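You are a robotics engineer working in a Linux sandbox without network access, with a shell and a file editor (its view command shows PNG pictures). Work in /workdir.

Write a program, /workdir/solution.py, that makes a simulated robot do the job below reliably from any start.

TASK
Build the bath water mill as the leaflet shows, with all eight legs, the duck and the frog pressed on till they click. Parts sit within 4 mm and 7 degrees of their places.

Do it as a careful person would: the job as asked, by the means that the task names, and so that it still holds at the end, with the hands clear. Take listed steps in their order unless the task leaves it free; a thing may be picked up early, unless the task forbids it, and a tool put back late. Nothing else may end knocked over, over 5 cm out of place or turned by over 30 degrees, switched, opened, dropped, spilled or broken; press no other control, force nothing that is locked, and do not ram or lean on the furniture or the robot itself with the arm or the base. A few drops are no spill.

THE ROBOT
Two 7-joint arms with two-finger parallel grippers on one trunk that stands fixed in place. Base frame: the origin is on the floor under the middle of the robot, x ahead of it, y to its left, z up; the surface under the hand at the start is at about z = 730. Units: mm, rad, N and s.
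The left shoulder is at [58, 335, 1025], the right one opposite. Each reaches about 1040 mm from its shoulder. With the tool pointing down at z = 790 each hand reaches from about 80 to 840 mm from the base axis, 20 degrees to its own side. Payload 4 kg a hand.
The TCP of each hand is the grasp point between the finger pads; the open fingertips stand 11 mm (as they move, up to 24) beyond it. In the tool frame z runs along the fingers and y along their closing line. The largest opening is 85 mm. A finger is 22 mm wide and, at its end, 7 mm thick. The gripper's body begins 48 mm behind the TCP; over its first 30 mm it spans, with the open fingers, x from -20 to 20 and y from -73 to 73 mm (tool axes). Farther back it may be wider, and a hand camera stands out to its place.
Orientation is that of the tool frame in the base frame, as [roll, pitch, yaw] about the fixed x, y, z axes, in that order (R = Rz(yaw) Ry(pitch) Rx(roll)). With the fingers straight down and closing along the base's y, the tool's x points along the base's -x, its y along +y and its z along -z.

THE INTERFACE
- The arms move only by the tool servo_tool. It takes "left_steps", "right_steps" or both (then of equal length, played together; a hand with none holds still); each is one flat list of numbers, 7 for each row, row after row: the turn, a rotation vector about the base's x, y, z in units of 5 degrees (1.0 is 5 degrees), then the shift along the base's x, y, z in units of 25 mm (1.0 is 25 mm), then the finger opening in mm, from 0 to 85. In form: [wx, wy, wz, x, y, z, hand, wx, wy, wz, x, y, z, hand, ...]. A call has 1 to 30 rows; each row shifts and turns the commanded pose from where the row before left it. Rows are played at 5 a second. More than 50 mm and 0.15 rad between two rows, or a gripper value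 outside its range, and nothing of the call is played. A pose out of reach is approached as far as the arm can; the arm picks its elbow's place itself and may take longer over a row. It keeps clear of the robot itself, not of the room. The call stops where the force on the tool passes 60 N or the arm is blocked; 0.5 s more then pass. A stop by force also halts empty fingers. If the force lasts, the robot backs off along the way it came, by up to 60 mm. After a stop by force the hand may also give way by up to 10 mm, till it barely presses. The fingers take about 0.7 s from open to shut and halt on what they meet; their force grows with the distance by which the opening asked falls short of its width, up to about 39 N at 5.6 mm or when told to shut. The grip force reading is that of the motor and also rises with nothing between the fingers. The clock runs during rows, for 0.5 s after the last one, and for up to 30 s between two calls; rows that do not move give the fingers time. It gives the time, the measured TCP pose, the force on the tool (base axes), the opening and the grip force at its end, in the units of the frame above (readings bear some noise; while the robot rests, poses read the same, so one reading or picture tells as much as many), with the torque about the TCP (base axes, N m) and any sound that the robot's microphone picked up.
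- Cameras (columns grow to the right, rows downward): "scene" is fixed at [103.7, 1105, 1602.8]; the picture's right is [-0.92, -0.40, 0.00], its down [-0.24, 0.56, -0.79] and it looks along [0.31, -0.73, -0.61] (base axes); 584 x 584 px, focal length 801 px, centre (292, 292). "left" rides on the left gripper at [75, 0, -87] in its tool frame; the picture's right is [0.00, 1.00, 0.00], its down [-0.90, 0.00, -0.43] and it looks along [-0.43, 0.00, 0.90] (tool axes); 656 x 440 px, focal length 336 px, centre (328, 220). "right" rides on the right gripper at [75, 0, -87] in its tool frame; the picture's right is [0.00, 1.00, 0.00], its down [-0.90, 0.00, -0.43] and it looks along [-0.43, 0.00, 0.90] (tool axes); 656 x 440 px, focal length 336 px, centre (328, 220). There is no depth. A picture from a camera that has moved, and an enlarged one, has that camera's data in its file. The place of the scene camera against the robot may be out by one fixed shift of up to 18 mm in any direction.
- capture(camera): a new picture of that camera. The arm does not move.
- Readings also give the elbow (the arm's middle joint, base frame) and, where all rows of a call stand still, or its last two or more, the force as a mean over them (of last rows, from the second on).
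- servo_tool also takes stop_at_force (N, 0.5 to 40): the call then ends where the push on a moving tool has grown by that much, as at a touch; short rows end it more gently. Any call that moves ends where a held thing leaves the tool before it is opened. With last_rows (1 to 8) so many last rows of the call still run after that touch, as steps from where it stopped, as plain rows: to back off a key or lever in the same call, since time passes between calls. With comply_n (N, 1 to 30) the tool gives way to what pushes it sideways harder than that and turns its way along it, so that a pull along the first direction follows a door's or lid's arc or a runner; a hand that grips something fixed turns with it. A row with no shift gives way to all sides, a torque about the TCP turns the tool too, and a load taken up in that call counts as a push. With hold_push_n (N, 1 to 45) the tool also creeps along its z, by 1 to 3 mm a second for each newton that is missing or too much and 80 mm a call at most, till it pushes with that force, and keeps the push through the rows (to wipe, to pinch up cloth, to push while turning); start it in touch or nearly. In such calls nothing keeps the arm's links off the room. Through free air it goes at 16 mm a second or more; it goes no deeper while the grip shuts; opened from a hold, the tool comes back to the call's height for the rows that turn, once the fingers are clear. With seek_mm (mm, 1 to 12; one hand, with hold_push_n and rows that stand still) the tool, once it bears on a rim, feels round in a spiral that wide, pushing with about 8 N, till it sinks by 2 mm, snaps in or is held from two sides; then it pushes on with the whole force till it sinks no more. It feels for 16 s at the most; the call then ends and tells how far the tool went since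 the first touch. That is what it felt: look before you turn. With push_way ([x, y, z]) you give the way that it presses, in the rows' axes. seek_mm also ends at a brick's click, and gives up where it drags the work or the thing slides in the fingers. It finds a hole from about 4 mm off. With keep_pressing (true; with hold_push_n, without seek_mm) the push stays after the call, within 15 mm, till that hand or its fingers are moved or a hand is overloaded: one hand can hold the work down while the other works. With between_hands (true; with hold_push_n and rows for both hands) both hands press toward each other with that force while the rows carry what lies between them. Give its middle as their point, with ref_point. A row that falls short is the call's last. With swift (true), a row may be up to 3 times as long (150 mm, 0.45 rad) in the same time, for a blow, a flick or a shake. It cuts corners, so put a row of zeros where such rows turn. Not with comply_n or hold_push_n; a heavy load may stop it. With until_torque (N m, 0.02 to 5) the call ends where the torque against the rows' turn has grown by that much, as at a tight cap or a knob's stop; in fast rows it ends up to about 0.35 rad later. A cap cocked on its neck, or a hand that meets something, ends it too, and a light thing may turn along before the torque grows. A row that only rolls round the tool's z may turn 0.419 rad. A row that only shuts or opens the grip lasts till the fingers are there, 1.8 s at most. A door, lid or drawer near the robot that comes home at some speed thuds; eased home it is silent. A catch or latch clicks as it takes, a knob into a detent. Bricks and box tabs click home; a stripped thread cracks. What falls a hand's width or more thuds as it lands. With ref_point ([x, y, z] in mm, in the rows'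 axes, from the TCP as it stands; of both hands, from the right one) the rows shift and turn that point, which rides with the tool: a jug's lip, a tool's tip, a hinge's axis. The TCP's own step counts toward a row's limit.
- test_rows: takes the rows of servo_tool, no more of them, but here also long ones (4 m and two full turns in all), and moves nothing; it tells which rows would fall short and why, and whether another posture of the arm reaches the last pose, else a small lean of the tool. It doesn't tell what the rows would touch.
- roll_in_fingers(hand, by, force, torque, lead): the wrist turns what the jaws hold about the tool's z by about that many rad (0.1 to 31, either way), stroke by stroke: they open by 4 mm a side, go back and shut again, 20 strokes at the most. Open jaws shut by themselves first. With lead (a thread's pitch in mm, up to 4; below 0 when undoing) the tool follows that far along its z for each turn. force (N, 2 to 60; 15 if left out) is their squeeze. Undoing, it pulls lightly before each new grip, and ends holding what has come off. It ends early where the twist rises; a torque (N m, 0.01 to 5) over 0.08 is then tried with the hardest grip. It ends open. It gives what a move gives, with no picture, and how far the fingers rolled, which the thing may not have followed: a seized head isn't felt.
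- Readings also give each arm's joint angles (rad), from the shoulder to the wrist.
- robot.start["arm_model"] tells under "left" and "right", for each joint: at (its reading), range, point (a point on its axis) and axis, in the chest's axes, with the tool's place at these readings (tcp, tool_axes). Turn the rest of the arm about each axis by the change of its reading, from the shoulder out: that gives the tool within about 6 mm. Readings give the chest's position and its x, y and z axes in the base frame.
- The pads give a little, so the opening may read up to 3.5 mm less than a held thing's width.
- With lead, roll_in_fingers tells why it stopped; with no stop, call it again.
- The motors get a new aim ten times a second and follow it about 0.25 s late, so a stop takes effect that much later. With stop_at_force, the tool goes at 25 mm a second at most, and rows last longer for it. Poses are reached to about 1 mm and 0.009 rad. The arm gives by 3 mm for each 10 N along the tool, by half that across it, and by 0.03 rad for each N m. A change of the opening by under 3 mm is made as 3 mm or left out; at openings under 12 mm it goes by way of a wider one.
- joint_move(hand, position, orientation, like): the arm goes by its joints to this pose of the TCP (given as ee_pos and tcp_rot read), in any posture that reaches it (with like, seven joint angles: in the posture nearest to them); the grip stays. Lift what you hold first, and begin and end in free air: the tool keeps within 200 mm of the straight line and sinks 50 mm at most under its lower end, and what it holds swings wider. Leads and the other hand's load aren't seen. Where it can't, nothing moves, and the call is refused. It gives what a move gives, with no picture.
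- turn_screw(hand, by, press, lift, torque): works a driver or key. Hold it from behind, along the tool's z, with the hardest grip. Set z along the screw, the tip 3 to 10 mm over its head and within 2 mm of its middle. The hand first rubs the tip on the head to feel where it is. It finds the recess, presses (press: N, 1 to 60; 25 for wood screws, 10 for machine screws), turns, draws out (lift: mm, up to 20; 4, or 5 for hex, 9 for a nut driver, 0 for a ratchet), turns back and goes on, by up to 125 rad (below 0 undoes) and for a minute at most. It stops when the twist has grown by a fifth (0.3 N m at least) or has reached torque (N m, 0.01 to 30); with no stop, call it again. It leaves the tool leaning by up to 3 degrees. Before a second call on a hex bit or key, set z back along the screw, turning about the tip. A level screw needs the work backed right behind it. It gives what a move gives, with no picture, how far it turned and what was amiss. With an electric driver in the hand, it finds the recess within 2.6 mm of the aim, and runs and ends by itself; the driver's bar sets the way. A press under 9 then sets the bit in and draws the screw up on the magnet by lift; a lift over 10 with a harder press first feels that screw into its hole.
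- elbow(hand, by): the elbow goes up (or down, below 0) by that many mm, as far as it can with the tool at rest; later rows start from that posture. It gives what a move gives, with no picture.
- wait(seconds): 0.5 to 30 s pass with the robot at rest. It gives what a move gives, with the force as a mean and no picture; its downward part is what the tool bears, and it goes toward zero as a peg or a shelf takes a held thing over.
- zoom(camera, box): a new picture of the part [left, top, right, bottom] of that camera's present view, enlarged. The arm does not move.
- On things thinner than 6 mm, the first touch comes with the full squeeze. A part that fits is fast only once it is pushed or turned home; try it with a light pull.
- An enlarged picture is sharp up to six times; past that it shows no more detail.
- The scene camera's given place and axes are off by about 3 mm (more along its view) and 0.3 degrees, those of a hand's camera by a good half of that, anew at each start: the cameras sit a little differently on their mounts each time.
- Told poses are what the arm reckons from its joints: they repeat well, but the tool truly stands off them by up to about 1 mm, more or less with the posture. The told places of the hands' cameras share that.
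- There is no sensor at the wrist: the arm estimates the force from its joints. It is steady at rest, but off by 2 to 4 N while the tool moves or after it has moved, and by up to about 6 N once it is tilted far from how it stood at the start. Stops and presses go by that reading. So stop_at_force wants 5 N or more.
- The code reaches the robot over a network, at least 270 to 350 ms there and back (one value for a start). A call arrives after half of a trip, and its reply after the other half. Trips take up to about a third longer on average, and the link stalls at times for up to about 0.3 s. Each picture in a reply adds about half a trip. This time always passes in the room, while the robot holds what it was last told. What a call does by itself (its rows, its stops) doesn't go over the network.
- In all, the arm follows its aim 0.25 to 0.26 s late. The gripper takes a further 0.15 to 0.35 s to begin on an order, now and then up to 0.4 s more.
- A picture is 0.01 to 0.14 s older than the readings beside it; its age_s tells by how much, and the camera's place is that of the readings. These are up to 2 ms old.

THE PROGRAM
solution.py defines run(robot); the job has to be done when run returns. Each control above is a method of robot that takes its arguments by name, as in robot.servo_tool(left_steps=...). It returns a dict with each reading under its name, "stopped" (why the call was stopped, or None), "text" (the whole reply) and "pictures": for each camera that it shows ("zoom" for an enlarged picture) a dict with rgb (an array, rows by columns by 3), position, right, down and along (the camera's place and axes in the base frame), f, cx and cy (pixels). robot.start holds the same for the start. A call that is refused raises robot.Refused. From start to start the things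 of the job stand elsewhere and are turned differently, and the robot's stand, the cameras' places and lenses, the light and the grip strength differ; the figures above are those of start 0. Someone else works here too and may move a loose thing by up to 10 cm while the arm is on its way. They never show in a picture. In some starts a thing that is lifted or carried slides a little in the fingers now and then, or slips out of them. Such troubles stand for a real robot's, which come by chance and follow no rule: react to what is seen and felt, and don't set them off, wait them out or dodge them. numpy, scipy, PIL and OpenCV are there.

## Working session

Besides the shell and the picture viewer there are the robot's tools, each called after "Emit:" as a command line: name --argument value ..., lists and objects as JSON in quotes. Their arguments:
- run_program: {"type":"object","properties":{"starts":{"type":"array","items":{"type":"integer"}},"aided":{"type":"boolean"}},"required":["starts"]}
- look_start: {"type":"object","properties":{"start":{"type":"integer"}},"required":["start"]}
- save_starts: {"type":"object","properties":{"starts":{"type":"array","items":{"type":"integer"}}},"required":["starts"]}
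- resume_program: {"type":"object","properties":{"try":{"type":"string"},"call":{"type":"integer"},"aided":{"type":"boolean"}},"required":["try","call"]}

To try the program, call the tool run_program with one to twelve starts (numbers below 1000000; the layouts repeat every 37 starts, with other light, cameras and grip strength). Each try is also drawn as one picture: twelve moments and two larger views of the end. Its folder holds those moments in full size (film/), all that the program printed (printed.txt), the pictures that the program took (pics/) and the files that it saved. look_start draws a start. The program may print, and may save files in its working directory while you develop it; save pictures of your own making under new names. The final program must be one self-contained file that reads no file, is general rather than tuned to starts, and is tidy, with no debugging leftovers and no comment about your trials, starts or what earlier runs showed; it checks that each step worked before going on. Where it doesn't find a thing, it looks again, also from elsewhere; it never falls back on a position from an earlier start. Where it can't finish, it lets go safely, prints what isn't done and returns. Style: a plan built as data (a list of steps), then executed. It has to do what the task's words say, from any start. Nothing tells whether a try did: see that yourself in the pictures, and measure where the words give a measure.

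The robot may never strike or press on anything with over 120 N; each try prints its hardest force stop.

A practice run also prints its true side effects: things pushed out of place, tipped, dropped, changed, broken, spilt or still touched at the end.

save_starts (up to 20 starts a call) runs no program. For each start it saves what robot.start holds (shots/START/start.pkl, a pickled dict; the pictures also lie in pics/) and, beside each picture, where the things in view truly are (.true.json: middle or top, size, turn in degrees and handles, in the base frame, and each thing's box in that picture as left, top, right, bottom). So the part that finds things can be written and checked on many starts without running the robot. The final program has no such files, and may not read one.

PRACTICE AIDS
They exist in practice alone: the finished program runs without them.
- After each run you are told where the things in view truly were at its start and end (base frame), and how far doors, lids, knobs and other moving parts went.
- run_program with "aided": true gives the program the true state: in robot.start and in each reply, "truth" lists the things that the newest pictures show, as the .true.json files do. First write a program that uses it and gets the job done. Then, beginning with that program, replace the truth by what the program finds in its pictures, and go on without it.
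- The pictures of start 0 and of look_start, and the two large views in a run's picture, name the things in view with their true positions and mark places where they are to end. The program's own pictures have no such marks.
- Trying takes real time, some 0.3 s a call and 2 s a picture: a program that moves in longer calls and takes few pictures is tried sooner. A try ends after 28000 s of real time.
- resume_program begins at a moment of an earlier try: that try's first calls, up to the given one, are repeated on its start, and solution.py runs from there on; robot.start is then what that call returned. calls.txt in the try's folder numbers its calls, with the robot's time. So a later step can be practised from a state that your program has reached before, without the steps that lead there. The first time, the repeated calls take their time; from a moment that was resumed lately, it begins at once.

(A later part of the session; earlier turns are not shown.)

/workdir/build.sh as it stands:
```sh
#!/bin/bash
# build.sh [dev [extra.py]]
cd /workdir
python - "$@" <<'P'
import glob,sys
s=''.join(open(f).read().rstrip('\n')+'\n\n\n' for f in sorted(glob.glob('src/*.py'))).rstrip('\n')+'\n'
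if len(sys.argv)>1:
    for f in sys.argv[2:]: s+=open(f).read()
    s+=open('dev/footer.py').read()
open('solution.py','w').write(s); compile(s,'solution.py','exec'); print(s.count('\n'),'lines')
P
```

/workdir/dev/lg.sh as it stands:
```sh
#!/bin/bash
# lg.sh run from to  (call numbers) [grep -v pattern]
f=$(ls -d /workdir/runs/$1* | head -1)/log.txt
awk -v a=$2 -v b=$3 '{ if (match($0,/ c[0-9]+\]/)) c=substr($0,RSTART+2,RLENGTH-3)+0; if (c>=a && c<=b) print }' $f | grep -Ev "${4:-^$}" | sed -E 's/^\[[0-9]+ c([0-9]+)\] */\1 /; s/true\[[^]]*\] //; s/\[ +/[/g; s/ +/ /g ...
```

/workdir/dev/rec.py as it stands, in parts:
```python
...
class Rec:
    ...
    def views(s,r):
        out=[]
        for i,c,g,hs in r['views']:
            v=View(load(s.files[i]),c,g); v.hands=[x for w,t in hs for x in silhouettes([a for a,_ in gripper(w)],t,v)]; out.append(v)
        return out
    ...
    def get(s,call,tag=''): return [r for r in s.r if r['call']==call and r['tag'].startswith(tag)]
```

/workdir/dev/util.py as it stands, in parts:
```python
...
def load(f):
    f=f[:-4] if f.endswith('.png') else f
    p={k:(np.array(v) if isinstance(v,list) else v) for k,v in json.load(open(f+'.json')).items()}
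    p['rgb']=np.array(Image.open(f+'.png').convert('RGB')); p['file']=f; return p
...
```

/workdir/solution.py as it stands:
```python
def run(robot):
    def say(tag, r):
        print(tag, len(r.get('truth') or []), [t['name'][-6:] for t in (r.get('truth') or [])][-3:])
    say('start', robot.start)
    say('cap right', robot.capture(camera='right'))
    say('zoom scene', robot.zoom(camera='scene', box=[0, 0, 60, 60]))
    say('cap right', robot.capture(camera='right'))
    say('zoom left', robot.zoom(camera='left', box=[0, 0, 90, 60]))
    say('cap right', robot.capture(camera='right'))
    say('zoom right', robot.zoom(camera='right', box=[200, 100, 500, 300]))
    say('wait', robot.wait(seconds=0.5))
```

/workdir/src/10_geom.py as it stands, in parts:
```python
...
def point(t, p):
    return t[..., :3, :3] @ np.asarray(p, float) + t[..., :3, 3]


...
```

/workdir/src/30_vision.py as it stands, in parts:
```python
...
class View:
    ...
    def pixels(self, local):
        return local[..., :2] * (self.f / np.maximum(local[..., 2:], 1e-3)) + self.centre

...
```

```bash
cd /workdir && ./build.sh && cat dev/rec.py && cat > tmp/fy.py <<'E'
import pickle,glob,sys,numpy as np
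def rot(c): return np.asarray(c)[:3,:3]
rows=[]
for run in sorted(glob.glob('runs/04[12]_start*')):
    R=pickle.load(open(run+'/rec.pkl','rb'))
    R=[r for r in R if r['kind']=='frog']
    i=0
    while i<len(R):
        if R[i]['tag'].startswith('measure'):
            j=i
            while j<len(R) and R[j]['tag'].startswith('measure'): j+=1
            M=R[i:j]; nxt=R[j:j+3]
            if len(nxt)>=2 and len(M)>=4 and nxt[0]['tag'].startswith('inspect') and nxt[0]['pose'][2,2]>.98 and nxt[0]['start'][2,2]>.98:
                g=lambda r:rot(r['views'][0][1]).T@r['pose'][:3,:3]
                last=g(M[-1]); d=nxt[0]['start'][:3,:3].T@nxt[0]['pose'][:3,:3]
                d2=nxt[0]['start'][:3,:3].T@nxt[1]['pose'][:3,:3]
                yaw=lambda D:np.degrees(np.arctan2(D[1,0]-D[0,1],D[0,0]+D[1,1]))
                ref=yaw(d); e=lambda G:yaw(last.T@G)-ref
                first=rot(M[0]['views'][0][1]).T@M[0]['start'][:3,:3]
                lean=np.degrees(np.arccos(abs(first[:,2]@[0,.43,.9])))
                row=[e(first),e(g(M[0])),e(g(M[1])),e(g(M[-3])),e(g(M[-2])),e(g(M[-1])),yaw(d2)-ref]
                rows.append(row); print(run[5:],M[0]['call'],np.round(row,1),'face',np.round(first[:,0],1),round(lean))
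            i=j
        else: i+=1
rows=np.array(rows); print('first lift liftzoom seat seatzoom last confirm'); print(rows.mean(0).round(1),rows.std(0).round(1),abs(rows).max(0).round(1))
E
python tmp/fy.py
```

```text
2081 lines
from lib import *
KN={k.name:k for k in CONTENTS}
class Rec:
    def __init__(s,run):
        s.d=sorted(glob.glob(f'/workdir/runs/{run}*'),key=len)[0]; s.r=pickle.load(open(s.d+'/rec.pkl','rb'))
        s.calls=[l.split() for l in open(s.d+'/calls.txt') if l[0].isdigit()]
        pc=[int(c[0]) for c in s.calls if c[3] in('capture','zoom')]
        fs=sorted((f for f in glob.glob(s.d+'/pics/*.png') if not f.split('/')[-1].startswith('000_')),key=lambda f:int(f.split('/')[-1].split('_')[0]))
        ref=[int(l.split()[1][1:-1]) for l in open(s.d+'/log.txt') if 'REFUSED' in l] if int(s.d.split('/')[-1][:3])<19 else []
        for x in ref: pc=[c+(c>=x) for c in pc]
        s.files=dict(zip(pc,fs))
    def views(s,r):
        out=[]
        for i,c,g,hs in r['views']:
            v=View(load(s.files[i]),c,g); v.hands=[x for w,t in hs for x in silhouettes([a for a,_ in gripper(w)],t,v)]; out.append(v)
        return out
    def others(s,r): return [Thing(KN[n],T) for n,T in r['others']]
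    def get(s,call,tag=''): return [r for r in s.r if r['call']==call and r['tag'].startswith(tag)]
041_start12 53 [ 0.6  0.4  0.   0.5  3.4  0.5 -0.1] face [-1.  -0.1 -0. ] 51
041_start12 160 [ 0.4  0.7  0.9 -0.6  1.1  0.4 -0. ] face [-0.2  0.6  0.8] 81
041_start12 202 [-0.2 -0.1  0.   1.   1.9 -0.5 -0. ] face [-0.  -0.9 -0.4] 51
041_start12 250 [ 0.5 -0.3 -0.3 -0.1 -2.2  0.  -0.2] face [0.3 0.8 0.4] 51
041_start17 156 [-0.1  0.1  0.8 -0.9 -0.9  0.3 -0.5] face [-0.2 -0.6 -0.8] 80
041_start17 199 [ 0.1  1.5  0.1  0.   0.3  0.  -0.1] face [-0.2 -0.9 -0.4] 51
041_start17 244 [-0.9  0.1 -0.1 -0.8 -0.5 -0.6 -0. ] face [0.4 0.8 0.4] 51
041_start18 54 [-0.1 -0.1 -0.7  0.8  2.6 -0.2 -0.3] face [-0.9  0.3  0.2] 51
041_start18 97 [-0.6  1.   0.9  0.7 -1.1  1.2  0.2] face [-0.6  0.7  0.3] 51
041_start18 136 [ 1.6  0.8  1.8 -0.4  1.9  2.8  0.1] face [ 0.5 -0.8 -0.4] 51
041_start18 189 [ 0.   0.3  0.2  0.2 -0.4  0.2  0.1] face [-0.4  0.8  0.4] 51
041_start18 231 [ 1.   1.2  2.3  1.4  2.1 -0.3 -0.1] face [-0.2 -0.9 -0.4] 51
041_start21 91 [ 0.2 -0.1 -0.1 -0.2 -0.9 -0.4  0.4] face [0.3 0.8 0.4] 51
041_start21 146 [ 1.4 -0.  -0.   1.   0.3  0.1 -0.5] face [-0.1  0.9  0.4] 51
041_start21 194 [-0.   0.7 -1.6 -0.3  1.1  1.1 -0. ] face [-0.6 -0.7 -0.3] 51
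041_start21 235 [0.3 0.5 0.7 1.  0.8 0.9 0.3] face [0.2 0.9 0.4] 51
041_start21 278 [-1.9 -2.9 -3.7 -3.  -2.1 -3.  -0.2] face [-0.8 -0.6 -0.3] 51
041_start22 54 [2.7 1.8 0.7 8.2 1.9 6.8 0.3] face [-0.3 -0.9 -0.4] 51
041_start22 116 [-1.7  0.1 -0.3 -0.8 -2.2 -1.8  0.2] face [1.  0.2 0.1] 51
041_start22 160 [ 0.1  1.6  2.4  1.3  1.2  1.1 -0.4] face [ 1.  -0.2 -0.1] 51
041_start22 200 [ 0.3 -0.2  0.3  0.4 -0.7  0.3 -0. ] face [-1.   0.2  0.1] 51
041_start22 248 [0.8 1.  1.2 1.3 1.5 0.4 0.5] face [0.2 0.9 0.4] 51
041_start25 82 [-2.1 -1.4 -0.3 -0.7 -1.2 -1.6  0.3] face [ 1.  -0.1 -0.2] 81
041_start25 128 [ 1.7  0.5 -0.1  0.6  1.4  0.4  0.2] face [-0.4  0.8  0.4] 51
041_start25 170 [9.3 9.6 9.7 4.8 4.7 6.  0.2] face [-0.4 -0.8 -0.4] 51
041_start25 218 [-1.3 -1.2  0.4 -4.  -1.6 -0.8 -0. ] face [-0.5 -0.8 -0.4] 51
042_start12 53 [-0.2 -0.5 -1.3 -0.9  0.  -0.6 -0.6] face [-1.  -0.1 -0. ] 51
042_start12 98 [5.1 4.4 4.7 4.9 4.9 4.4 0.3] face [0.2 0.9 0.4] 51
042_start12 152 [ 0.6  0.3 -0.1  0.2  1.2 -0.1  0.2] face [-0.4  0.8  0.4] 51
042_start12 200 [ 0.6  1.   1.2  1.5  1.2 -0.8 -0.7] face [ 0.4 -0.8 -0.4] 51
042_start12 252 [-2.1 -2.9  0.4 -0.6 -2.1 -2.5 -0.2] face [-0.1 -0.9 -0.4] 51
042_start17 126 [ 0.1  0.2  0.2 -2.2 -1.  -0.1 -0.9] face [-0.2 -0.6 -0.8] 81
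042_start17 184 [-0.5 -2.7 -3.6 -3.6 -1.6 -1.8 -0.2] face [-0.8 -0.5 -0.2] 51
042_start17 227 [ 0.2 -0.1  0.6  1.4  1.6 -0.3  0.8] face [-1.   0.2  0.1] 51
042_start17 277 [ 1.2  1.1  1.  -0.4  1.8 -0.5 -0.3] face [-0.8  0.6  0.1] 33
042_start18 54 [1.  0.6 0.6 2.1 0.4 2.7 0.2] face [-1.   0.3  0.1] 51
042_start18 108 [ 0.5 -0.9 -1.1  0.6  1.5 -1.   0.1] face [0.6 0.7 0.3] 51
042_start18 154 [ 0.3 -0.4 -0.1  0.3  0.1  0.5 -0.2] face [0.2 0.9 0.4] 51
042_start18 196 [-1.9  0.8 -0.8 -0.1 -2.5 -0.6 -0.5] face [-0.1 -0.9 -0.4] 51
042_start18 238 [-0.9  1.2 -0.2 -0.7 -1.   0.4 -1.2] face [ 0.3 -0.8 -0.4] 51
042_start21 92 [-0.5 -0.1 -0.1 -0.4 -1.2 -0.8 -0.2] face [0.4 0.8 0.4] 51
042_start21 146 [-0.2 -0.6  0.1  0.6 -1.7  0.3 -0.1] face [0.  0.9 0.4] 51
042_start21 190 [-1.3 -1.  -0.4 -0.9 -1.2 -1.  -0.3] face [0.4 0.8 0.4] 51
042_start21 242 [-0.4  0.1  0.1  0.7  0.9  0.1  0.7] face [-0.8  0.5  0.2] 51
042_start21 285 [1.3 0.2 1.5 3.1 2.8 2.6 0.3] face [ 0.8 -0.6 -0.3] 51
042_start22 54 [ 0.6 -0.1  0.1  1.1  1.5  0.7 -0.2] face [-0.3 -0.9 -0.4] 51
042_start22 112 [-0.3  0.1  0.1 -1.3 -1.4 -0.5 -0. ] face [0.8 0.6 0.3] 51
042_start22 160 [ 0.8  0.4  0.4  1.2  0.5  0.8 -0.1] face [-0.2  0.9  0.4] 51
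042_start22 205 [0.9 1.4 1.5 1.3 1.8 0.8 0.5] face [0.3 0.9 0.4] 51
042_start22 251 [-1.   1.3  0.7 -0.7  0.1 -0.   1. ] face [-0.6  0.7  0.3] 51
042_start25 82 [ 1.9  0.6 -0.3  1.4  0.4  1.4 -0.4] face [ 1.  -0.1 -0.2] 81
042_start25 143 [ 0.2  1.7  1.1  0.4  1.1  0.8 -0.2] face [-0.5  0.8  0.4] 51
042_start25 189 [-0.9 -0.3 -1.3 -3.4 -2.3 -0.8  0.7] face [-0.6 -0.7 -0.4] 51
042_start25 233 [ 1.6  0.6  0.3 -0.3  1.2  0.5 -0. ] face [-0.4  0.8  0.4] 51
first lift liftzoom seat seatzoom last confirm
[ 0.3  0.4  0.4  0.3  0.4  0.3 -0. ] [1.7 1.7 1.8 2.  1.7 1.7 0.4] [9.3 9.6 9.7 8.2 4.9 6.8 1.2]
```

```bash
cd /workdir && cat dev/show.py; dev/lg.sh 041_start25 160 215 | cut -c1-170; dev/lg.sh 042_start12 88 145 | cut -c1-170; sed -n '/^def fit(/,/^def [a-z]/p' src/30_vision.py
```

```text
import sys,glob,cv2,numpy as np
d=sys.argv[1]; d=sorted(glob.glob(f'/workdir/runs/{d}*'),key=len)[0]
fs=[f for a in sys.argv[2:] for f in sorted(glob.glob(f'{d}/f{int(a.split(":")[0]):04d}_{a.split(":")[1] if ":" in a else ""}*.jpg'))]
ims=[]
for f in fs:
    im=cv2.imread(f)
    for i in range(0,im.shape[1],656):
        p=im[:,i:i+656].copy(); cv2.putText(p,f.split('/')[-1][1:-4],(5,20),0,.6,(255,255,255),2); ims.append(p)
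c=3 if len(ims) not in(1,2,4) else 2; c=min(c,len(ims))
while len(ims)%c: ims.append(ims[0]*0)
S=np.vstack([np.hstack(ims[i:i+c]) for i in range(0,len(ims),c)])
if c==3: S=cv2.resize(S,None,fx=.8,fy=.8,interpolation=cv2.INTER_AREA)
cv2.imwrite('/workdir/tmp/a.png',S)
161 confirm 0.83/162 mv=[-0.1 -0 -0 ] rot=[0.7 -0.6 0.2] 
161 confirm-refine frog 0.83/162 mv=[-0.1 -0 -0 ] turn=1 z=[-0.03, -0.03, 1.0] 
167 shut 34.8 F [0.4 -1.9 0.9]
170 measure 0.62/194 mv=[-1 0.4 -1.9] rot=[0.5 -0.2 0.3] 
171 measure 0.63/182 mv=[-0.4 1 -0.6] rot=[0.1 0.4 0.4] 
177 watch 0.95/346 mv=[-0.1 -0.1 0 ] rot=[0.1 0 -0 ] [-0.5 -0.3 0.1 0.2 -0.1 -0.2]
177 measure 0.57/284 mv=[-0.5 0.3 0.1] rot=[0.8 0.4 -4.1] 
180 watch 0.94/313 mv=[-0.2 0 0.1] rot=[0 0 0] [-0.7 -0.2 0.2 0.3 -0.2 -0.2]
180 measure 0.56/290 mv=[-0.5 0.1 -0.2] rot=[0.7 0.6 -4.5] 
181 measure 0.45/173 mv=[-0.7 0.3 -0.1] rot=[0.4 0.1 -4.6] 
185 measure 0.56/188 mv=[-1.5 2.7 -0.8] rot=[0.9 -1.2 -3.3] 
187 let go at [520.5 215.5 776.9] F [0.6 -1.9 3.9] part [100.2 -192.2 9 ]
202 inspect-refine frog 0.88/235 mv=[2 -1 -0.9] turn=9 z=[-0.01, 0.03, 1.0] 
202 MOVE red leg: left frog at [521.7 217.9 757.7] z1.0 cost 0.0 w34 gap 10.0 tilt 2 lean 0 rest None
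206 watch 0.98/513 mv=[1.1 0.3 -0 ] rot=[-0 -0 -0] [0.1 0 -0.2 -1.1 -0.3 -0 ]
209 confirm 0.85/126 mv=[-0.2 0.6 -0.1] rot=[-0.5 -0.2 0.2] 
209 confirm-refine frog 0.86/126 mv=[-0.2 0.7 -0.1] turn=1 z=[-0.02, 0.04, 1.0] 
215 shut 34.3 F [1.2 0.5 -0.5]
89 confirm 0.85/138 mv=[-0 -0.5 0.1] rot=[0.9 -1.3 -0.6] 
89 confirm-refine frog 0.85/137 mv=[0 -0.5 0 ] turn=2 z=[-0.01, -0.0, 1.0] 
95 shut 34.3 F [0.7 -0.1 1.8]
98 measure 0.67/160 mv=[1.1 -0.6 0 ] rot=[-1.2 0.6 -0.7] 
99 measure 0.73/153 mv=[1 -0.6 0.3] rot=[-0.9 0.4 -0.4] 
103 watch 0.97/299 mv=[-0.1 -0.1 -0 ] rot=[-0 0 -0] [-0.3 -0.1 0.1 0.1 0.1 -0 ]
103 measure 0.58/242 mv=[1.1 -1 0.4] rot=[0.1 0.6 -0.6] 
106 watch 0.97/281 mv=[-0.1 -0.2 -0 ] rot=[-0 0 -0] [-0.3 -0.2 0.1 0.1 0.1 -0 ]
106 measure 0.55/226 mv=[0.9 -0.8 0.3] rot=[-0.7 0.3 1.2] 
109 watch 0.97/282 mv=[-0.1 -0.2 -0 ] rot=[-0 0 -0] [-0.4 -0.2 0.2 0.1 0.1 -0.1]
109 measure 0.61/230 mv=[0.6 -1 0.1] rot=[-0.2 0.6 -0.6] 
112 watch 0.97/290 mv=[-0.1 -0.3 -0 ] rot=[-0 0 -0] [-0.3 -0.2 0.1 0.1 0.2 -0 ]
112 measure 0.54/243 mv=[1.1 -0.8 0 ] rot=[-0.1 0.7 1.1] 
115 watch 0.97/283 mv=[-0.1 -0.1 -0 ] rot=[-0 0 -0] [-0.3 -0.1 0.2 0.1 0 -0.1]
115 measure 0.53/240 mv=[0.8 -0.8 0 ] rot=[-0.3 0.8 -0.1] 
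118 watch 0.97/284 mv=[-0.1 -0.3 -0 ] rot=[-0 0 -0] [-0.2 -0.2 -0 0.1 0.2 -0 ]
118 measure 0.58/233 mv=[0.8 -1.1 -0.2] rot=[-0.2 0.7 -0.1] 
120 measure 0.49/153 mv=[0.7 -0.8 -0.3] rot=[-0.1 0.2 -0.2] 
124 measure 0.67/164 mv=[0.8 -0.1 0 ] rot=[-0.6 0.9 -0.7] 
126 ! right servo_tool touch row 6 [679.5 -169.6 781.5] [-0.8 0 0.4]
127 press 8 {} clicked=False at [679.8 -169.2 781.5] F [-2.2 0.1 8.1]
128 let go at [679.6 -169.1 781.5] F [-0.6 0.6 4.9] part [116.3 158.4 13.4]
140 inspect-refine frog 0.92/309 mv=[-3.7 0.5 -12.5] turn=4 z=[0.0, 0.01, 1.0] 
140 MOVE red leg: right frog at [676.7 -169 750.7] z1.0 cost 0.0 w34 gap 10.0 tilt 0 lean 0 rest None
143 confirm 0.86/143 mv=[-0.2 0 0 ] rot=[0.7 0.2 0.3] 
143 confirm-refine frog 0.86/143 mv=[-0.2 0.1 0 ] turn=1 z=[0.0, -0.0, 1.0] 
def fit(shape, start, views, others=(), spread=FREE, reaches=COARSE, axes=np.eye(3), slack=0.8, depth=0.012):
    """Moves a shape until its outline lies on its colours' edges; tells which share of the outline then does.

    spread: how far (degrees about, mm along the axes) it is expected to be from the start.
    reaches: within how many mm each round looks for the edges.
    slack, depth: how far each view may be out, in mm (unless it has a doubt of its own) and along its sight, as a
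    share of the distance. These drifts are estimated along with the pose; doubts are their covariances.
    """
    where, axes = start, np.kron(np.eye(2), axes)
    stiff = axes @ np.diag(1 / (np.array(spread) * np.repeat([np.pi / 180, 1], 3)) ** 2) @ axes.T
    covers = [v.covers(others) for v in views]
    sights = [depth * (point(start, shape.middle) - v.camera[:3, 3]) for v in views]
    firm = [np.linalg.inv((mm ** 2 * np.eye(3) if v.doubt is None else v.doubt) + np.outer(s, s))
            for v, s, mm in zip(views, sights, np.broadcast_to(slack, len(views)))]
    drifts = np.zeros((len(views), 3))
    for reach in reaches:
        terms = [edge_terms(shape, shifted(where, d), v, c, reach) for v, c, d in zip(views, covers, drifts)]
        terms = [(miss + slope[:, 3:] @ d, slope, scale, n) for (miss, slope, scale, n), d in zip(terms, drifts)]
        off = np.r_[log_rot(start[:3, :3] @ where[:3, :3].T), point(start, shape.middle) - point(where, shape.middle)]
        move = np.zeros(6)
        for band in (1.0, 0.25, 0.1):
            lhs, rhs, parts = stiff, stiff @ off, []
            for (miss, slope, scale, _), drift, hold in zip(terms, drifts, firm):
                rest = miss - slope @ move - slope[:, 3:] @ drift
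                noise = 0.5 * scale + 0.06
                weight = 1 / (1 + (rest / np.maximum(band * reach, noise)) ** 2) ** 2
                weight /= 4 * noise ** 2 + (0.4 * max(reach - 1.5, 0)) ** 2
                h, g = slope.T @ (slope * weight[:, None]), slope.T @ (weight * miss)
                give = np.linalg.inv(h[3:, 3:] + hold)
                lhs, rhs = lhs + h - h[:, 3:] @ give @ h[3:], rhs + g - h[:, 3:] @ give @ g[3:]
                parts.append((give, h, g))
            move = np.linalg.solve(lhs, rhs)
            drifts = [give @ (g[3:] - h[3:] @ move) for give, h, g in parts]
        where = shifted(turned(where, exp_rot(move[:3]), point(where, shape.middle)), move[3:])
    hits = sum(np.sum(np.abs(miss - slope @ move - slope[:, 3:] @ d) < np.maximum(0.6, 0.9 * scale))
               for (miss, slope, scale, _), d in zip(terms, drifts))
    count = sum(t[3] for t in terms)
    return Fit(where, hits / (count + 5), count, drifts, [give for give, _, _ in parts])


def camera_mount(picture):
```

```bash
cd /workdir && dev/lg.sh 041_start22 44 110 | grep -v watch | cut -c1-150; dev/lg.sh 026_start77 778 900 | grep -v "watch" | head -30| cut -c1-150;  ls runs/040_start308/*.jpg | tail -22 | tr '\n' ' '; grep -n "frog" runs/040_start308/log.txt | cut -c1-160 | tail -5
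```

```text
45 confirm 0.88/165 mv=[0.1 -0.2 -0 ] rot=[0.3 0.1 0.4] 
45 confirm-refine frog 0.88/165 mv=[0.1 -0.3 -0 ] turn=1 z=[0.01, -0.3, 0.95] 
51 shut 34.6 F [2 0 0.2]
54 measure 0.64/174 mv=[-0.9 -0.4 -2.4] rot=[0.3 7.3 1.5] 
55 measure 0.62/165 mv=[-1.1 -0.1 -2.1] rot=[-0.5 7.2 0.4] 
62 measure 0.55/319 mv=[-0.4 -1.6 -0.8] rot=[-1.1 7 0.1] 
65 measure 0.54/309 mv=[-1 -1.3 -2 ] rot=[-0.2 7.2 -1.4] 
68 measure 0.52/298 mv=[-0.5 -1.5 -1.7] rot=[-0.5 7 1 ] 
71 measureSLID 0.56/291 mv=[-0 -3.1 -3.2] rot=[0.8 9.3 4.8] 
74 measure 0.61/248 mv=[-0.4 0.3 -0.2] rot=[-0.4 0.8 -1.4] 
77 measure 0.58/264 mv=[-0.5 0.4 0.1] rot=[-0.3 -0.2 0.9] 
79 measure 0.53/166 mv=[-0.4 1.5 2 ] rot=[-2.2 0.1 -5.3] 
83 measure 0.48/187 mv=[0.3 0.6 -0.6] rot=[1.5 -0.4 -0.4] 
85 let go at [625.9 -19.2 769.2] F [0.3 -1.3 1.5] part [-43.3 152.2 -2 ]
100 inspect-refine frog 0.85/307 mv=[0.2 1.4 2.3] turn=7 z=[0.0, 0.01, 1.0] 
100 MOVE red leg: left frog at [630.5 -19.2 750.3] z1.0 cost 0.1 w34 gap 10.0 tilt 0 lean 0 rest None
107 confirm 0.95/146 mv=[0.1 0.1 -0 ] rot=[0.1 0.3 0.3] 
107 confirm-refine frog 0.95/146 mv=[0.1 0.1 -0 ] turn=1 z=[0.01, 0.01, 1.0] 
778 confirm 0.77/184 mv=[-0.1 0.1 -0.1] rot=[0.2 -0.3 -0.2] 
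778 confirm-refine frog 0.77/185 mv=[-0.2 -0 -0.1] turn=1 z=[-0.0, -0.01, 1.0] 
784 shut 34.6 F [-1 -0.8 1.1]
787 measure 0.59/180 mv=[-1.3 0.8 -0.2] rot=[-1.2 0.6 0.3] 
790 UNWIND right [-0.28, 0.63, -0.88, 2.05, 0.71, 1.3, 0.03] [330.1 -344.7 879.7]
795 measure 0.61/280 mv=[-1.6 0.7 -0.1] rot=[-0.3 -1.2 1.9] 
798 measure 0.55/268 mv=[-2.5 0.9 0.8] rot=[-1.4 -2.5 -1.8] 
801 measure 0.54/275 mv=[-2.3 0.6 1.1] rot=[-1.4 -2.8 -1.3] 
803 ! right servo_tool None heard: snap [464.4 121.7 781.6] [-6.5 -7.3 21.8]
803 press 22 {} clicked=True at [464.4 121.7 781.6] F [-6.5 -7.3 21.8]
805 let go at [464.5 121.8 781.7] F [-0.6 0.1 5.4] part [-50.2 -51.6 16.9]
813 check 0.65/358 mv=[0.3 0.8 0.1] rot=[-1.3 0.8 -2.6] 
813 check 0.73/92 mv=[-0.4 -0.8 -1.6] rot=[2.2 0.3 -0 ] d=[-1.9 -1.4 -1.4] tilt=0 yaw=-120.0
813 check 0.73/72 mv=[0.4 -0.4 -0.6] rot=[2.2 1.1 0 ] d=[-2.7 -0.1 -0.2] tilt=0 yaw=179.0
813 DONE frog local [-50.3 -52 16.6] err [0.4 3 ] todo 1 cpu 123 real 1033
820 inspect-refine duck 0.95/356 mv=[-0.3 1 0.4] turn=0 z=[0.54, -0.84, 0.09] 
820 MOVE duck: right duck at [427.2 -286.7 755.5] z0.1 cost 6.6 w44 gap 10.0 tilt 26 lean 60 rest ([700.0, -60.0, 730.0], 1.0)
823 confirm 0.95/158 mv=[0.5 -0.3 -0.2] rot=[-0.3 -0.6 0 ] 
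829 shut 42.0 F [-0.1 -0.5 -0.9]
832 measure 0.84/124 mv=[-1.2 0.9 -0.4] rot=[-1.1 1.7 -0.3] 
835 measure 0.77/119 mv=[-0.6 0.6 0.1] rot=[-0.2 -0.3 -2.2] 
837 ! right servo_tool touch row 14 [702 -73.3 759.8] [0.6 0.8 -1.1]
837 let go at [702 -73.3 759.8] F [0.6 0.8 -1.1] part [137.7 175.3 0.2]
850 inspect-refine duck 0.96/287 mv=[-0.6 -0.3 0.3] turn=0 z=[-0.01, -0.0, 1.0] 
850 MOVE duck: right duck at [700.1 -60 756.2] z1.0 cost 1.6 w32 gap 10.0 tilt 15 lean 15 rest None
853 confirm 0.95/125 mv=[0.8 0.3 -0 ] rot=[0.1 -0.3 -0.1] 
859 shut 32.5 F [0.7 -1.2 0.5]
862 measure 0.77/123 mv=[-0.3 0.6 -1.2] rot=[-0.6 1.5 0.1] 
866 measure 0.76/213 mv=[-1.3 0.2 -0.5] rot=[-0.5 1.1 0.1] 
869 measure 0.79/205 mv=[-1.5 0.1 -0.5] rot=[-0.4 0.5 -0.1] 
runs/040_start308/f0874_measure5.jpg runs/040_start308/f0874_watch4.jpg runs/040_start308/f0887_check7.jpg runs/040_start308/f0887_check8.jpg runs/040_start308/f0887_check9.jpg runs/040_start308/f0887_watch6.jpg runs/040_start308/f0894_inspectduc0.jpg runs/040_start308/f0897_confirm1.jpg runs/040_start308/f0906_measure2.jpg runs/040_start308/f0912_measure3.jpg runs/040_start308/f0931_inspectduc4.jpg runs/040_start308/f0936_watch5.jpg runs/040_start308/f0940_confirm6.jpg runs/040_start308/f0949_measure7.jpg runs/040_start308/f0954_measure9.jpg runs/040_start308/f0954_watch8.jpg runs/040_start308/f0957_measure1.jpg runs/040_start308/f0957_watch0.jpg runs/040_start308/f0968_check3.jpg runs/040_start308/f0968_check4.jpg runs/040_start308/f0968_check5.jpg runs/040_start308/f0968_watch2.jpg 304:Step 8: the frog is not where it was.
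306:[1544 c835]    inspect-refine frog 0.83/329 mv=[-0.   0.5  0.9] turn=3 z=[0.03, 0.02, 1.0] 
307:[1544 c835] MOVE frog: right frog at [ 686.4 -550.4  749.3] z1.0 cost 0.9 w34 gap 10.0 tilt 28 lean 30 rest None
310:[1561 c844]    confirm-refine frog 0.92/124 mv=[-0.4  1.6 -0. ] turn=2 z=[0.03, 0.01, 1.0] 
332:[1630 c887] DONE frog local [-50.2 -52.9  15.6] err [1.3 5.2] todo 1 cpu 153 real 1211
```

```bash
cd /workdir && dev/lg.sh 040_start308 835 890 | grep -v watch | cut -c1-150; cd dev; python show.py 040_start308 844:confirmf $(ls ../runs/040_start308/f08[5-7]*measure*.jpg | sed 's/.*\/f0*\([0-9]*\)_.*/\1:measure/' | sed -n '1p;$p')
```

```text
835 inspect-refine frog 0.83/329 mv=[-0 0.5 0.9] turn=3 z=[0.03, 0.02, 1.0] 
835 MOVE frog: right frog at [686.4 -550.4 749.3] z1.0 cost 0.9 w34 gap 10.0 tilt 28 lean 30 rest None
844 confirm 0.92/124 mv=[-0.3 1.5 -0 ] rot=[0.9 -0 1 ] 
844 confirm-refine frog 0.92/124 mv=[-0.4 1.6 -0 ] turn=2 z=[0.03, 0.01, 1.0] 
850 shut 34.6 F [2 4.2 1.8]
853 measure 0.47/126 mv=[0 1.1 -0.7] rot=[-0.8 0.7 0.9] 
859 measure 0.71/213 mv=[0.5 0.8 -0 ] rot=[2.9 0.6 -0.4] 
862 measure 0.58/204 mv=[-0.1 1 -0.3] rot=[2.3 0.8 0 ] 
865 measure 0.62/203 mv=[-0 0.7 -0.7] rot=[2.1 -0.9 -0 ] 
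868 measure 0.62/207 mv=[0.1 0.6 -0.3] rot=[2.3 1.6 0.3] 
871 measure 0.63/205 mv=[0 1.1 -0.5] rot=[1.9 0.4 0.4] 
874 measure 0.62/207 mv=[0.1 0.6 -0.5] rot=[2.7 -1 -1.9] 
877 ! right servo_tool None heard: snap [447.1 -18.6 783.1] [-0.9 0.8 21.4]
877 press 22 {} clicked=True at [447.1 -18.6 783.1] F [-0.9 0.8 21.4]
879 let go at [447.2 -18.5 783.1] F [3.1 4.4 4.4] part [-49.7 -52.2 16 ]
887 check 0.79/239 mv=[-0.3 0.3 -0.9] rot=[-0.3 1.6 5 ] 
887 check 0.59/98 mv=[-0.6 -0.9 -0.3] rot=[2.1 1.3 -0.4] 
887 check 0.74/86 mv=[0.1 1 -0.5] rot=[2.5 -0.3 -0.1] 
887 DONE frog local [-50.2 -52.9 15.6] err [1.3 5.2] todo 1 cpu 153 real 1211
```

View /workdir/tmp/a.png

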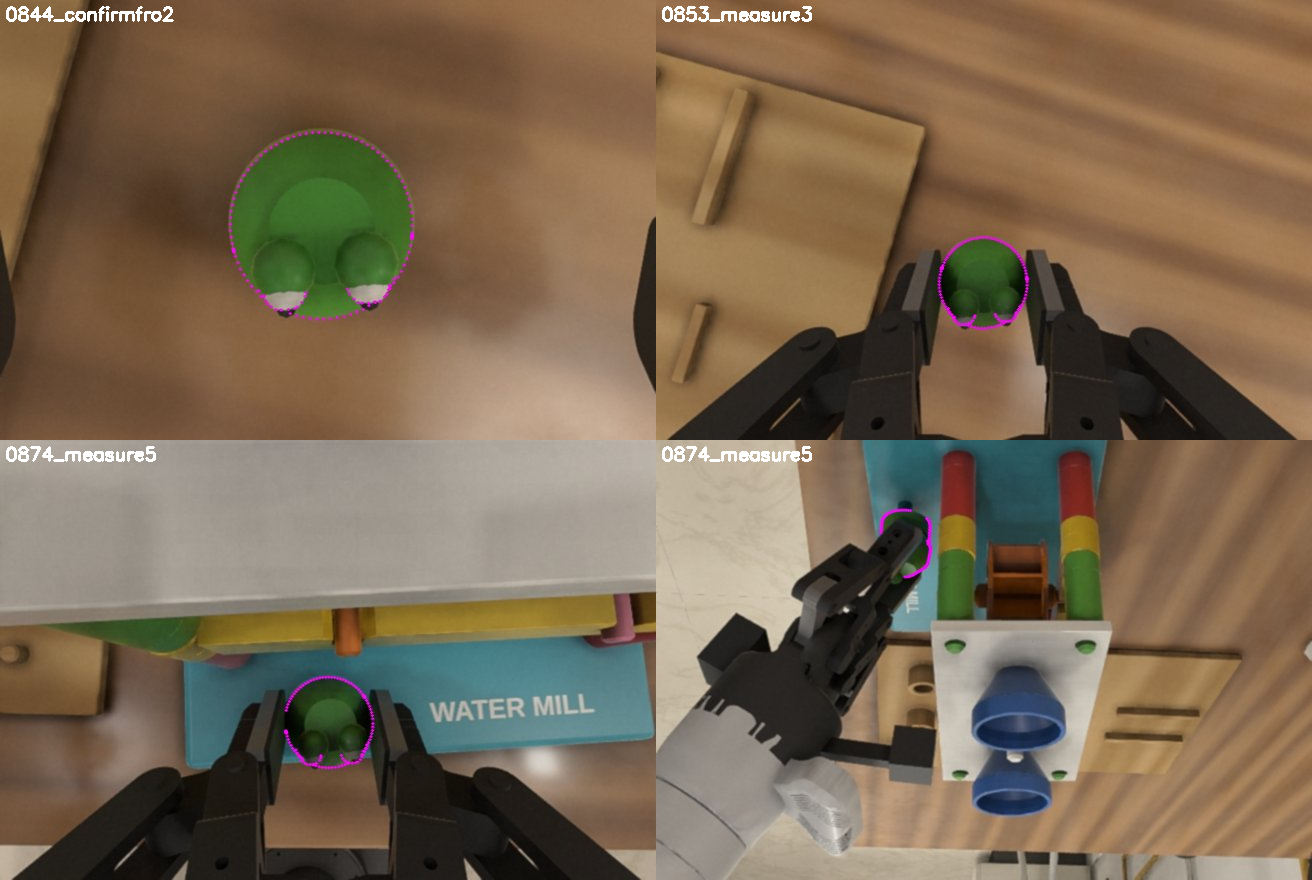

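```bash
cd /workdir && sed -n '1,175p' src/30_vision.py; sed -n '1,60p' src/20_shapes.py
```

```text
# ---------------------------------------------------------------- pictures

WOOD_RGB = np.array([132.0, 98.0, 69.0])
HUES = [  # colour, hue from, hue to, least saturation
    (WOOD, 12, 31, 0.25), (TAN, 31, 42, 0.33), (RED, -4, 12, 0.4), (PINK, -50, -4, 0.2), (ORANGE, 13, 31, 0.67),
    (YELLOW, 37, 62, 0.67), (YELLOW, 41.5, 62, 0.52), (YELLOW, 43, 55, 0.43), (GREEN, 68, 145, 0.25),
    (TEAL, 168, 203, 0.25), (BLUE, 207, 250, 0.28), (RUST, 12, 20, 0.58)]
PAINTS = (RED, PINK, ORANGE, YELLOW, GREEN, TEAL, BLUE, RUST)
PASSES_FOR = np.eye(13, dtype=bool)  # rust is red that mirrors the wood, or orange in the shade
PASSES_FOR[RUST, [RED, ORANGE]] = True
MOUNT = pose((75, 0, -87.3), np.array([[0, 1, 0], [-0.9026, 0, -0.4304], [-0.4304, 0, 0.9026]]).T)
Silhouette = namedtuple('Silhouette', 'colour corners normals offsets box faces')
Fit = namedtuple('Fit', 'pose share count drifts doubts', defaults=((), ()))


def wood_gain(pictures):
    """Channel gains that give the table top its usual colour."""
    rgb = np.concatenate([cv2.blur(p['rgb'], (5, 5))[::4, ::4].reshape(-1, 3) for p in pictures]).astype('f4')
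    h, s, v = cv2.cvtColor(rgb[None] / 255, cv2.COLOR_RGB2HSV)[0].T
    wood = (h > 10) & (h < 48) & (s > 0.25) & (s < 0.67) & (v > 0.15)
    if wood.sum() < 200:
        return np.ones(3)
    return WOOD_RGB / rgb[wood & (h < np.percentile(h[wood], 70))].mean(0)


def camera_of(picture):
    return pose(picture['position'], np.array([picture[k] for k in ('right', 'down', 'along')], float).T)


class View:
    """One picture with its camera, and a colour class for each pixel. DARK means hidden, as by a finger."""

    def __init__(self, picture, camera, gain, dark=0.5):
        self.camera, self.f, self.centre = camera, picture['f'], np.array([picture['cx'], picture['cy']]) - 0.5
        self.rgb = cv2.GaussianBlur(picture['rgb'].astype('f4') * gain.astype('f4'), (0, 0), 0.7)
        self.size = np.array(self.rgb.shape[1::-1])
        h, s, v = cv2.split(cv2.cvtColor(self.rgb / 255, cv2.COLOR_RGB2HSV))
        h = (h + 90) % 360 - 90
        label = np.zeros(h.shape, 'u1')
        for colour, low, high, least in HUES:
            label[(h >= low) & (h < high) & (s > least)] = colour
        label[(s < 0.24) & (v > 0.5)] = WHITE
        grey = ((s < 0.3) & (v < dark) & ~np.isin(label, PAINTS)) | (v < 0.06)
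        label[cv2.morphologyEx(grey.astype('u1'), cv2.MORPH_OPEN, np.ones((5, 5), 'u1')) > 0] = DARK
        self.label = np.pad(label, 1, constant_values=DARK)
        self.known, self.hands, self.doubt = {}, [], None

    def shift(self, by):
        self.camera, self.known = shifted(self.camera, by), {}

    def pixels(self, local):
        return local[..., :2] * (self.f / np.maximum(local[..., 2:], 1e-3)) + self.centre

    def classes(self, uv):
        i = np.clip(uv + 1.5, 0, self.size + 1).astype(int)
        return self.label[i[..., 1], i[..., 0]]

    def at(self, points):
        return self.classes(self.pixels(apply(inverse(self.camera), points)))

    def covers(self, things):
        """The silhouettes of the hands and of these things, which may hide others."""
        keys = [(id(t.shape), t.pose.tobytes()) for t in things]
        for key, thing in zip(keys, things):
                self.known[key] = silhouettes(thing.shape.solids, thing.pose, self)
        return self.hands + [s for key in keys for s in self.known[key]]


def before_camera(local, near=15.0):
    """Cuts a convex solid at the camera's near plane."""
    front = local[:, 2] > near
    if front.all() or not front.any():
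        return local[front]
    a, b = local[front][:, None], local[~front][None]
    cut = a + (b - a) * (a[..., 2:] - near) / (a[..., 2:] - b[..., 2:])
    return np.concatenate([local[front], cut.reshape(-1, 3)])


def silhouette(view, colour, local, faces=None):
    """A convex solid's outline: its corners (camera frame) and the outward normals and offsets of its sides."""
    uv = view.pixels(local)
    order = cv2.convexHull(uv.astype('f4'), returnPoints=False)[:, 0]
    side = uv[np.roll(order, -1)] - uv[order]
    normals = unit(side[:, ::-1] * (1, -1))
    return Silhouette(colour, local[order], normals, np.sum(normals * uv[order], 1), (uv.min(0), uv.max(0)), faces)


def silhouettes(solids, where, view):
    to_camera, found = inverse(view.camera) @ where, []
    for part in solids:
        part = moved(part, to_camera)
        local = before_camera(part.corners)
        if len(local) > 2:
            found.append(silhouette(view, part.colour, local, part.planes[part.planes[:, 3] > 0]))
    return [s for s in found if (s.box[1] > 0).all() and (s.box[0] < view.size).all()]


def along(outer, spacing):
    """Evenly spaced points on a silhouette, with its normals there."""
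    side = np.roll(outer.corners, -1, 0) - outer.corners
    length = np.linalg.norm(side, axis=1) + 1e-9
    ends = np.cumsum(length)
    at = np.arange(spacing / 2, ends[-1], spacing)
    i = np.searchsorted(ends, at)
    return outer.corners[i] + side[i] * (1 - (ends[i] - at) / length[i])[:, None], outer.normals[i]


def uncovered(view, local, normal, colours, covers, alike=True):
    """Which outline points are neither behind a cover nor (with alike) against one of their own colour."""
    uv = view.pixels(local) + 2 * normal
    keep = np.all((uv > 5) & (uv < view.size - 6), 1)
    keep &= (view.classes(uv + normal) != DARK) | ((colours == WHITE) & (view.classes(uv - 5 * normal) != DARK))
    if not covers:
        return keep
    boxes = np.array([c.box for c in covers])
    near = np.all((uv > boxes[:, :1] - 2) & (uv < boxes[:, 1:] + 2), -1)
    for k in np.flatnonzero((near & keep).any(1)):
        cover, test = covers[k], np.flatnonzero(near[k] & keep)
        outside = (uv[test] @ cover.normals.T - cover.offsets).max(1, initial=-1)
        same = (colours[test] == abs(cover.colour)) & alike
        keep[test[same & (outside < 0)]] = False
        test = test[~same & (outside < 1)]
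        if len(test):
            keep[test] = (local[test] @ cover.faces[:, :3].T + cover.faces[:, 3]).max(1, initial=-9) > -0.3
    return keep


def outline(shape, where, view, covers=()):
    """The visible points of a shape's outline: camera-frame points, outward normals in the picture, colours."""
    spacing = np.clip(shape.reach / 22, 1.2, 3.0)
    own = silhouettes(shape.solids, where, view)
    found = [(*along(s, spacing), s.colour) for s in own if s.colour > 0]
    if not found:
        return np.zeros((0, 3)), np.zeros((0, 2)), np.zeros(0, int)
    local, normal = np.concatenate([f[0] for f in found]), np.concatenate([f[1] for f in found])
    colours = np.concatenate([np.full(len(f[0]), f[2]) for f in found])
    covers = own + list(covers)
    keep = uncovered(view, local, normal, colours, covers)
    pieces = [(local[keep], normal[keep], colours[keep])]
    to_camera = inverse(view.camera) @ where
    for colour, top, bottom in shape.holes:
        top, bottom = apply(to_camera, top), apply(to_camera, bottom)
        if min(top[:, 2].min(), bottom[:, 2].min()) > 15:
            rim, out = along(silhouette(view, colour, top), spacing / 2)
            far = silhouette(view, colour, bottom)
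            colours = np.full(len(rim), colour)
            keep = ((view.pixels(rim) - 2 * out) @ far.normals.T - far.offsets).max(1) < -2
            keep &= uncovered(view, rim, -out, colours, covers, alike=False)
            pieces.append((rim[keep], -out[keep], colours[keep]))
    return [np.concatenate(column) for column in zip(*pieces)]


def find_edges(view, uv, normal, colours, reach):
    """How many pixels outward the colour's edge lies from each point (NaN: none within reach)."""
    t = np.arange(-reach - 3, reach + 4)
    seen = view.classes(uv[:, None] + t[:, None] * normal[:, None])
    inside = np.cumsum(PASSES_FOR[seen, colours[:, None]], 1)
    inside = np.pad(inside, ((0, 0), (1, 0)))
    step = (2 * inside[:, 3:-3] - inside[:, :-6] - inside[:, 6:]) / 3
    at = t[2:-3] + 0.5
    best = np.argmax(np.where(step > 0.6, step - 0.6 * np.abs(at) / reach, -9), 1)
    rows = np.arange(len(uv))
    valid = (step[rows, best] > 0.6) & ((seen[rows, best + 5] != DARK) | (colours == WHITE))
    fine = at[best][:, None] + np.arange(-3, 3.1, 0.5)
    spots = (uv[:, None] + fine[..., None] * normal[:, None]).astype('f4')
    rgb = cv2.remap(view.rgb, spots[..., 0], spots[..., 1], cv2.INTER_LINEAR, borderMode=cv2.BORDER_REPLICATE)
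    way = unit(rgb[:, :2].mean(1) - rgb[:, -2:].mean(1))
    slope = np.maximum(np.sum((rgb[:, :-2] - rgb[:, 2:]) * way[:, None], -1), 0)
    slope = np.maximum(slope - 0.35 * slope.max(1, keepdims=True), 0) + 1e-6
    return np.where(valid, np.sum(slope * fine[:, 1:-1], 1) / slope.sum(1), np.nan)


def edge_terms(shape, where, view, covers, reach_mm):
    """The outline's misses in mm, their derivatives by a turn and a shift, pixel sizes, and its point count."""
# ---------------------------------------------------------------- shapes

OTHER, WOOD, TAN, RED, PINK, ORANGE, YELLOW, GREEN, TEAL, BLUE, WHITE, DARK, RUST = range(13)
Solid = namedtuple('Solid', 'colour corners planes')


def lathe(profile, at=(0, 0, 0), stretch=(1, 1, 1), sides=32):
    """Corners of a convex solid of revolution about z, from (radius, height) pairs."""
    a = np.arange(sides) * 2 * np.pi / sides
    rings = [np.stack([r * np.cos(a), r * np.sin(a), np.full(sides, z)], 1) for r, z in profile]
    return np.concatenate(rings) * stretch + at


def rod(r, z0, z1, x=0, y=0, sides=32):
    return lathe([(r, z0), (r, z1)], (x, y, 0), sides=sides)


def ball(radii, at):
    a = np.radians(np.arange(-81, 82, 18))
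    return lathe(zip(np.cos(a), np.sin(a)), at, radii, 16)


def stud(z, x=0, y=0):
    return lathe([(5, -1), (5, 9.4), (3.2, 11.5)], (x, y, z), sides=16)


def solid(colour, corners):
    return Solid(colour, corners, np.unique(ConvexHull(corners).equations.round(5), axis=0))


def beyond(planes, points):
    """How far points lie outside a convex solid (below 0: inside)."""
    return (points @ planes[:, :3].T + planes[:, 3]).max(-1)


def moved(part, t):
    normals = part.planes[:, :3] @ t[:3, :3].T
    return Solid(part.colour, apply(t, part.corners), np.c_[normals, part.planes[:, 3] - normals @ t[:3, 3]])


def skin(part, spacing):
    """Points all over a convex solid's surface."""
    low, high = part.corners.min(0), part.corners.max(0)
    points = grid(*(np.linspace(a, b, int((b - a) / spacing) + 2) for a, b in zip(low, high)))
    points = points[np.abs(beyond(part.planes, points) - 0.15 * spacing) < 0.6 * spacing]
    for _ in range(3):
        gaps = points @ part.planes[:, :3].T + part.planes[:, 3]
        points = points - part.planes[gaps.argmax(1), :3] * gaps.max(1)[:, None]
    return points


class Shape:
    """Convex solids and round holes. A solid of colour -c hides things like one of c but has no outline."""

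    def __init__(self, solids, holes=()):
        self.solids = [s if isinstance(s, Solid) else solid(*s) for s in solids]
        self.holes = list(holes)
        self.corners = np.concatenate([s.corners for s in self.solids])
        self.colour = self.solids[0].colour
        self.middle = (self.corners.min(0) + self.corners.max(0)) / 2
```

```bash
cd /workdir/dev && cat lib.py; cat > ../tmp/zs.py <<'E'
import sys; sys.path.insert(0,'/workdir/dev')
from rec import *
ims=[]
for run,call in [('041_start25',181),('041_start22',79),('041_start12',64),('042_start17',None),('042_start21',None),('041_start18',None),('042_start25',None),('041_start21',None),('042_start18',None),('041_start17',None),('042_start22',None),('042_start12',120)]:
    R=Rec(run)
    if call is None:
        M=[r for i,r in enumerate(R.r) if r['tag'].startswith('measure') and len(r['views'])==1 and len(R.r[i-1]['views'])==2 and R.r[i-1]['tag'].startswith('measure')]
        call=M[1]['call']
    r=R.get(call,'measure')[0]; v=R.views(r)[0]
    c=v.pixels(point(r['pose'],FROG.shape.middle)[None])[0].astype(int)
    im=np.clip(v.rgb,0,255).astype('u1'); im=cv2.copyMakeBorder(im,170,170,170,170,0)[c[1]:c[1]+340,c[0]:c[0]+340]
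    ims.append(im)
S=np.vstack([np.hstack(ims[i:i+4]) for i in (0,4,8)]); cv2.imwrite('/workdir/tmp/a.png',S[...,::-1])
E
python ../tmp/zs.py
```

```text
import sys,time; sys.path.insert(0,'/workdir/dev')
from util import *
for f in sorted(glob.glob('/workdir/src/*.py')): exec(compile(open(f).read(),f,'exec'))
np.set_printoptions(suppress=True,precision=2,linewidth=180)
PAL=np.array([(90,90,90),(90,60,40),(190,160,110),(255,0,0),(255,130,220),(255,130,0),(255,255,0),(0,220,0),(0,200,200),(0,0,255),(255,255,255),(0,0,0),(60,0,90)],'u1')
def mkview(p,gain,mount,w=85):
    tool=camera_of(p)@inverse(MOUNT); v=View(p,tool@mount,gain); return v
def survey_views(s):
    d=sorted(glob.glob(f'/workdir/runs/0[12][3569]_start{s}/rec.pkl'))[-1][:-7]; out=[]
    for h in('left','right'):
        fs=sorted(glob.glob(d+f'pics/0[0-9][0-9]_{h}.png'))[:10]; p0=load(fs[0]); g,m=wood_gain([load(f) for f in fs[1:]]),camera_mount(p0)
        out+=[mkview(load(f),g,m) for f in fs[1:]]
    return out,[]
def draw(v,items,lab=False,others=()):
    im=(PAL[v.label[1:-1,1:-1]] if lab else np.clip(v.rgb,0,255).astype('u1')).copy()
    for sh,T in items:
        l,n,c=outline(sh,T,v,v.covers(others))
        for u in v.pixels(l): cv2.circle(im,(int(u[0]*16),int(u[1]*16)),12,(255,0,255),-1,cv2.LINE_AA,4)
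    return im
def tile(ims,cols,out='/workdir/tmp/a.png',w=None):
    if w: ims=[cv2.resize(i,(w,int(i.shape[0]*w/i.shape[1])),interpolation=cv2.INTER_AREA) for i in ims]
    H=max(i.shape[0] for i in ims);W=max(i.shape[1] for i in ims); S=np.zeros((H*((len(ims)+cols-1)//cols),W*cols,3),'u1')
    for k,i in enumerate(ims): S[k//cols*H:k//cols*H+i.shape[0],k%cols*W:k%cols*W+i.shape[1]]=i
    Image.fromarray(S).save(out)
def rpy(T): return Rotation.from_matrix(T[:3,:3]).as_euler('xyz',degrees=True).round(1)Traceback (most recent call last):
  File "/workdir/dev/../tmp/zs.py", line 13, in <module>
    S=np.vstack([np.hstack(ims[i:i+4]) for i in (0,4,8)]); cv2.imwrite('/workdir/tmp/a.png',S[...,::-1])
    return _nx.concatenate(arrs, 0, dtype=dtype, casting=casting)
           ~~~~~~~~~~~~~~~^^^^^^^^^^^^^^^^^^^^^^^^^^^^^^^^^^^^^^^
ValueError: all the input array dimensions except for the concatenation axis must match exactly, but along dimension 1, the array at index 0 has size 253 and the array at index 1 has size 602
```

View /workdir/tmp/a.png

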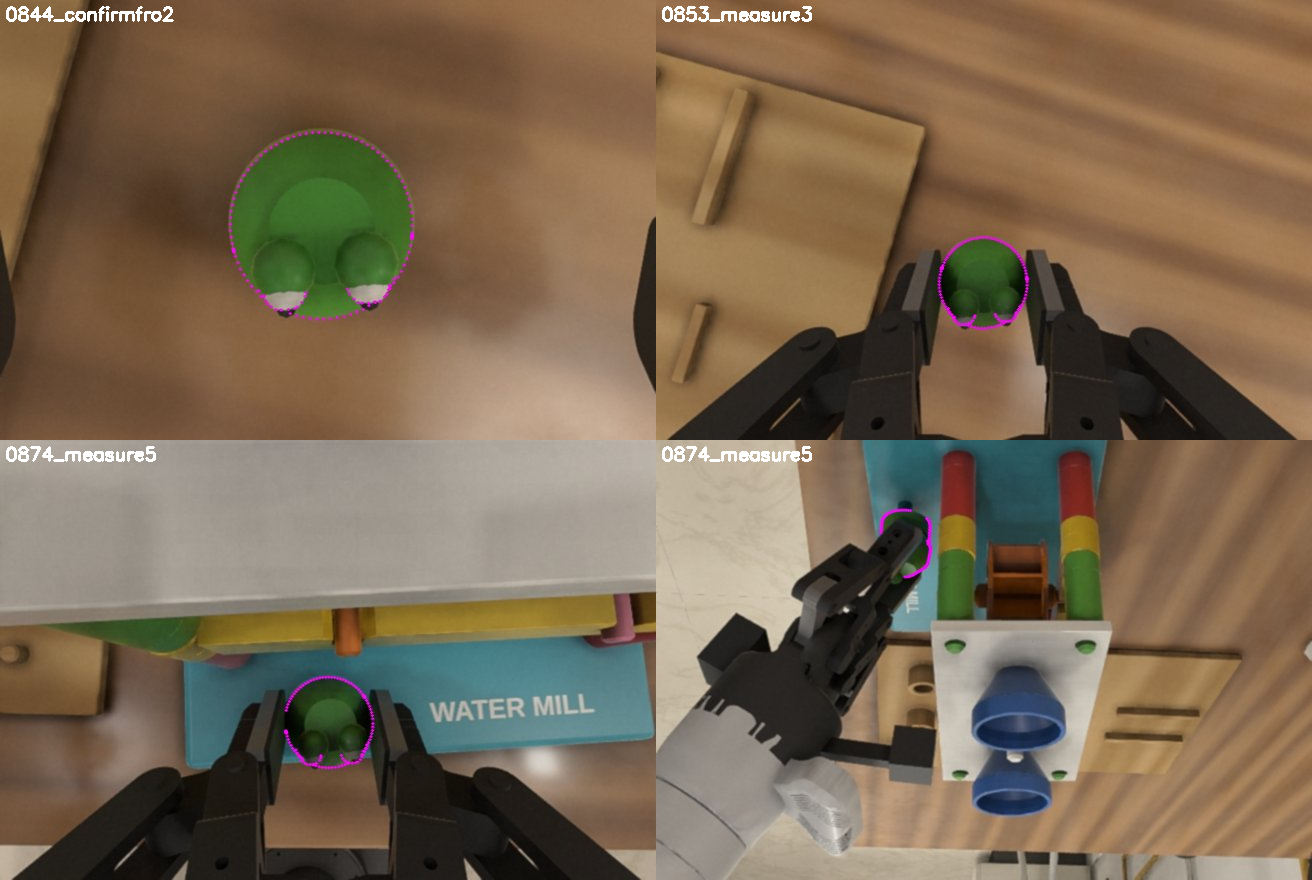

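```bash
cd /workdir/dev && sed -i 's/v.pixels(point(r\[.pose.\],FROG.shape.middle)\[None\])/v.pixels(point(inverse(v.camera)@r["pose"],FROG.shape.middle)[None])/' ../tmp/zs.py && python ../tmp/zs.py
```

```text
(no output)
```

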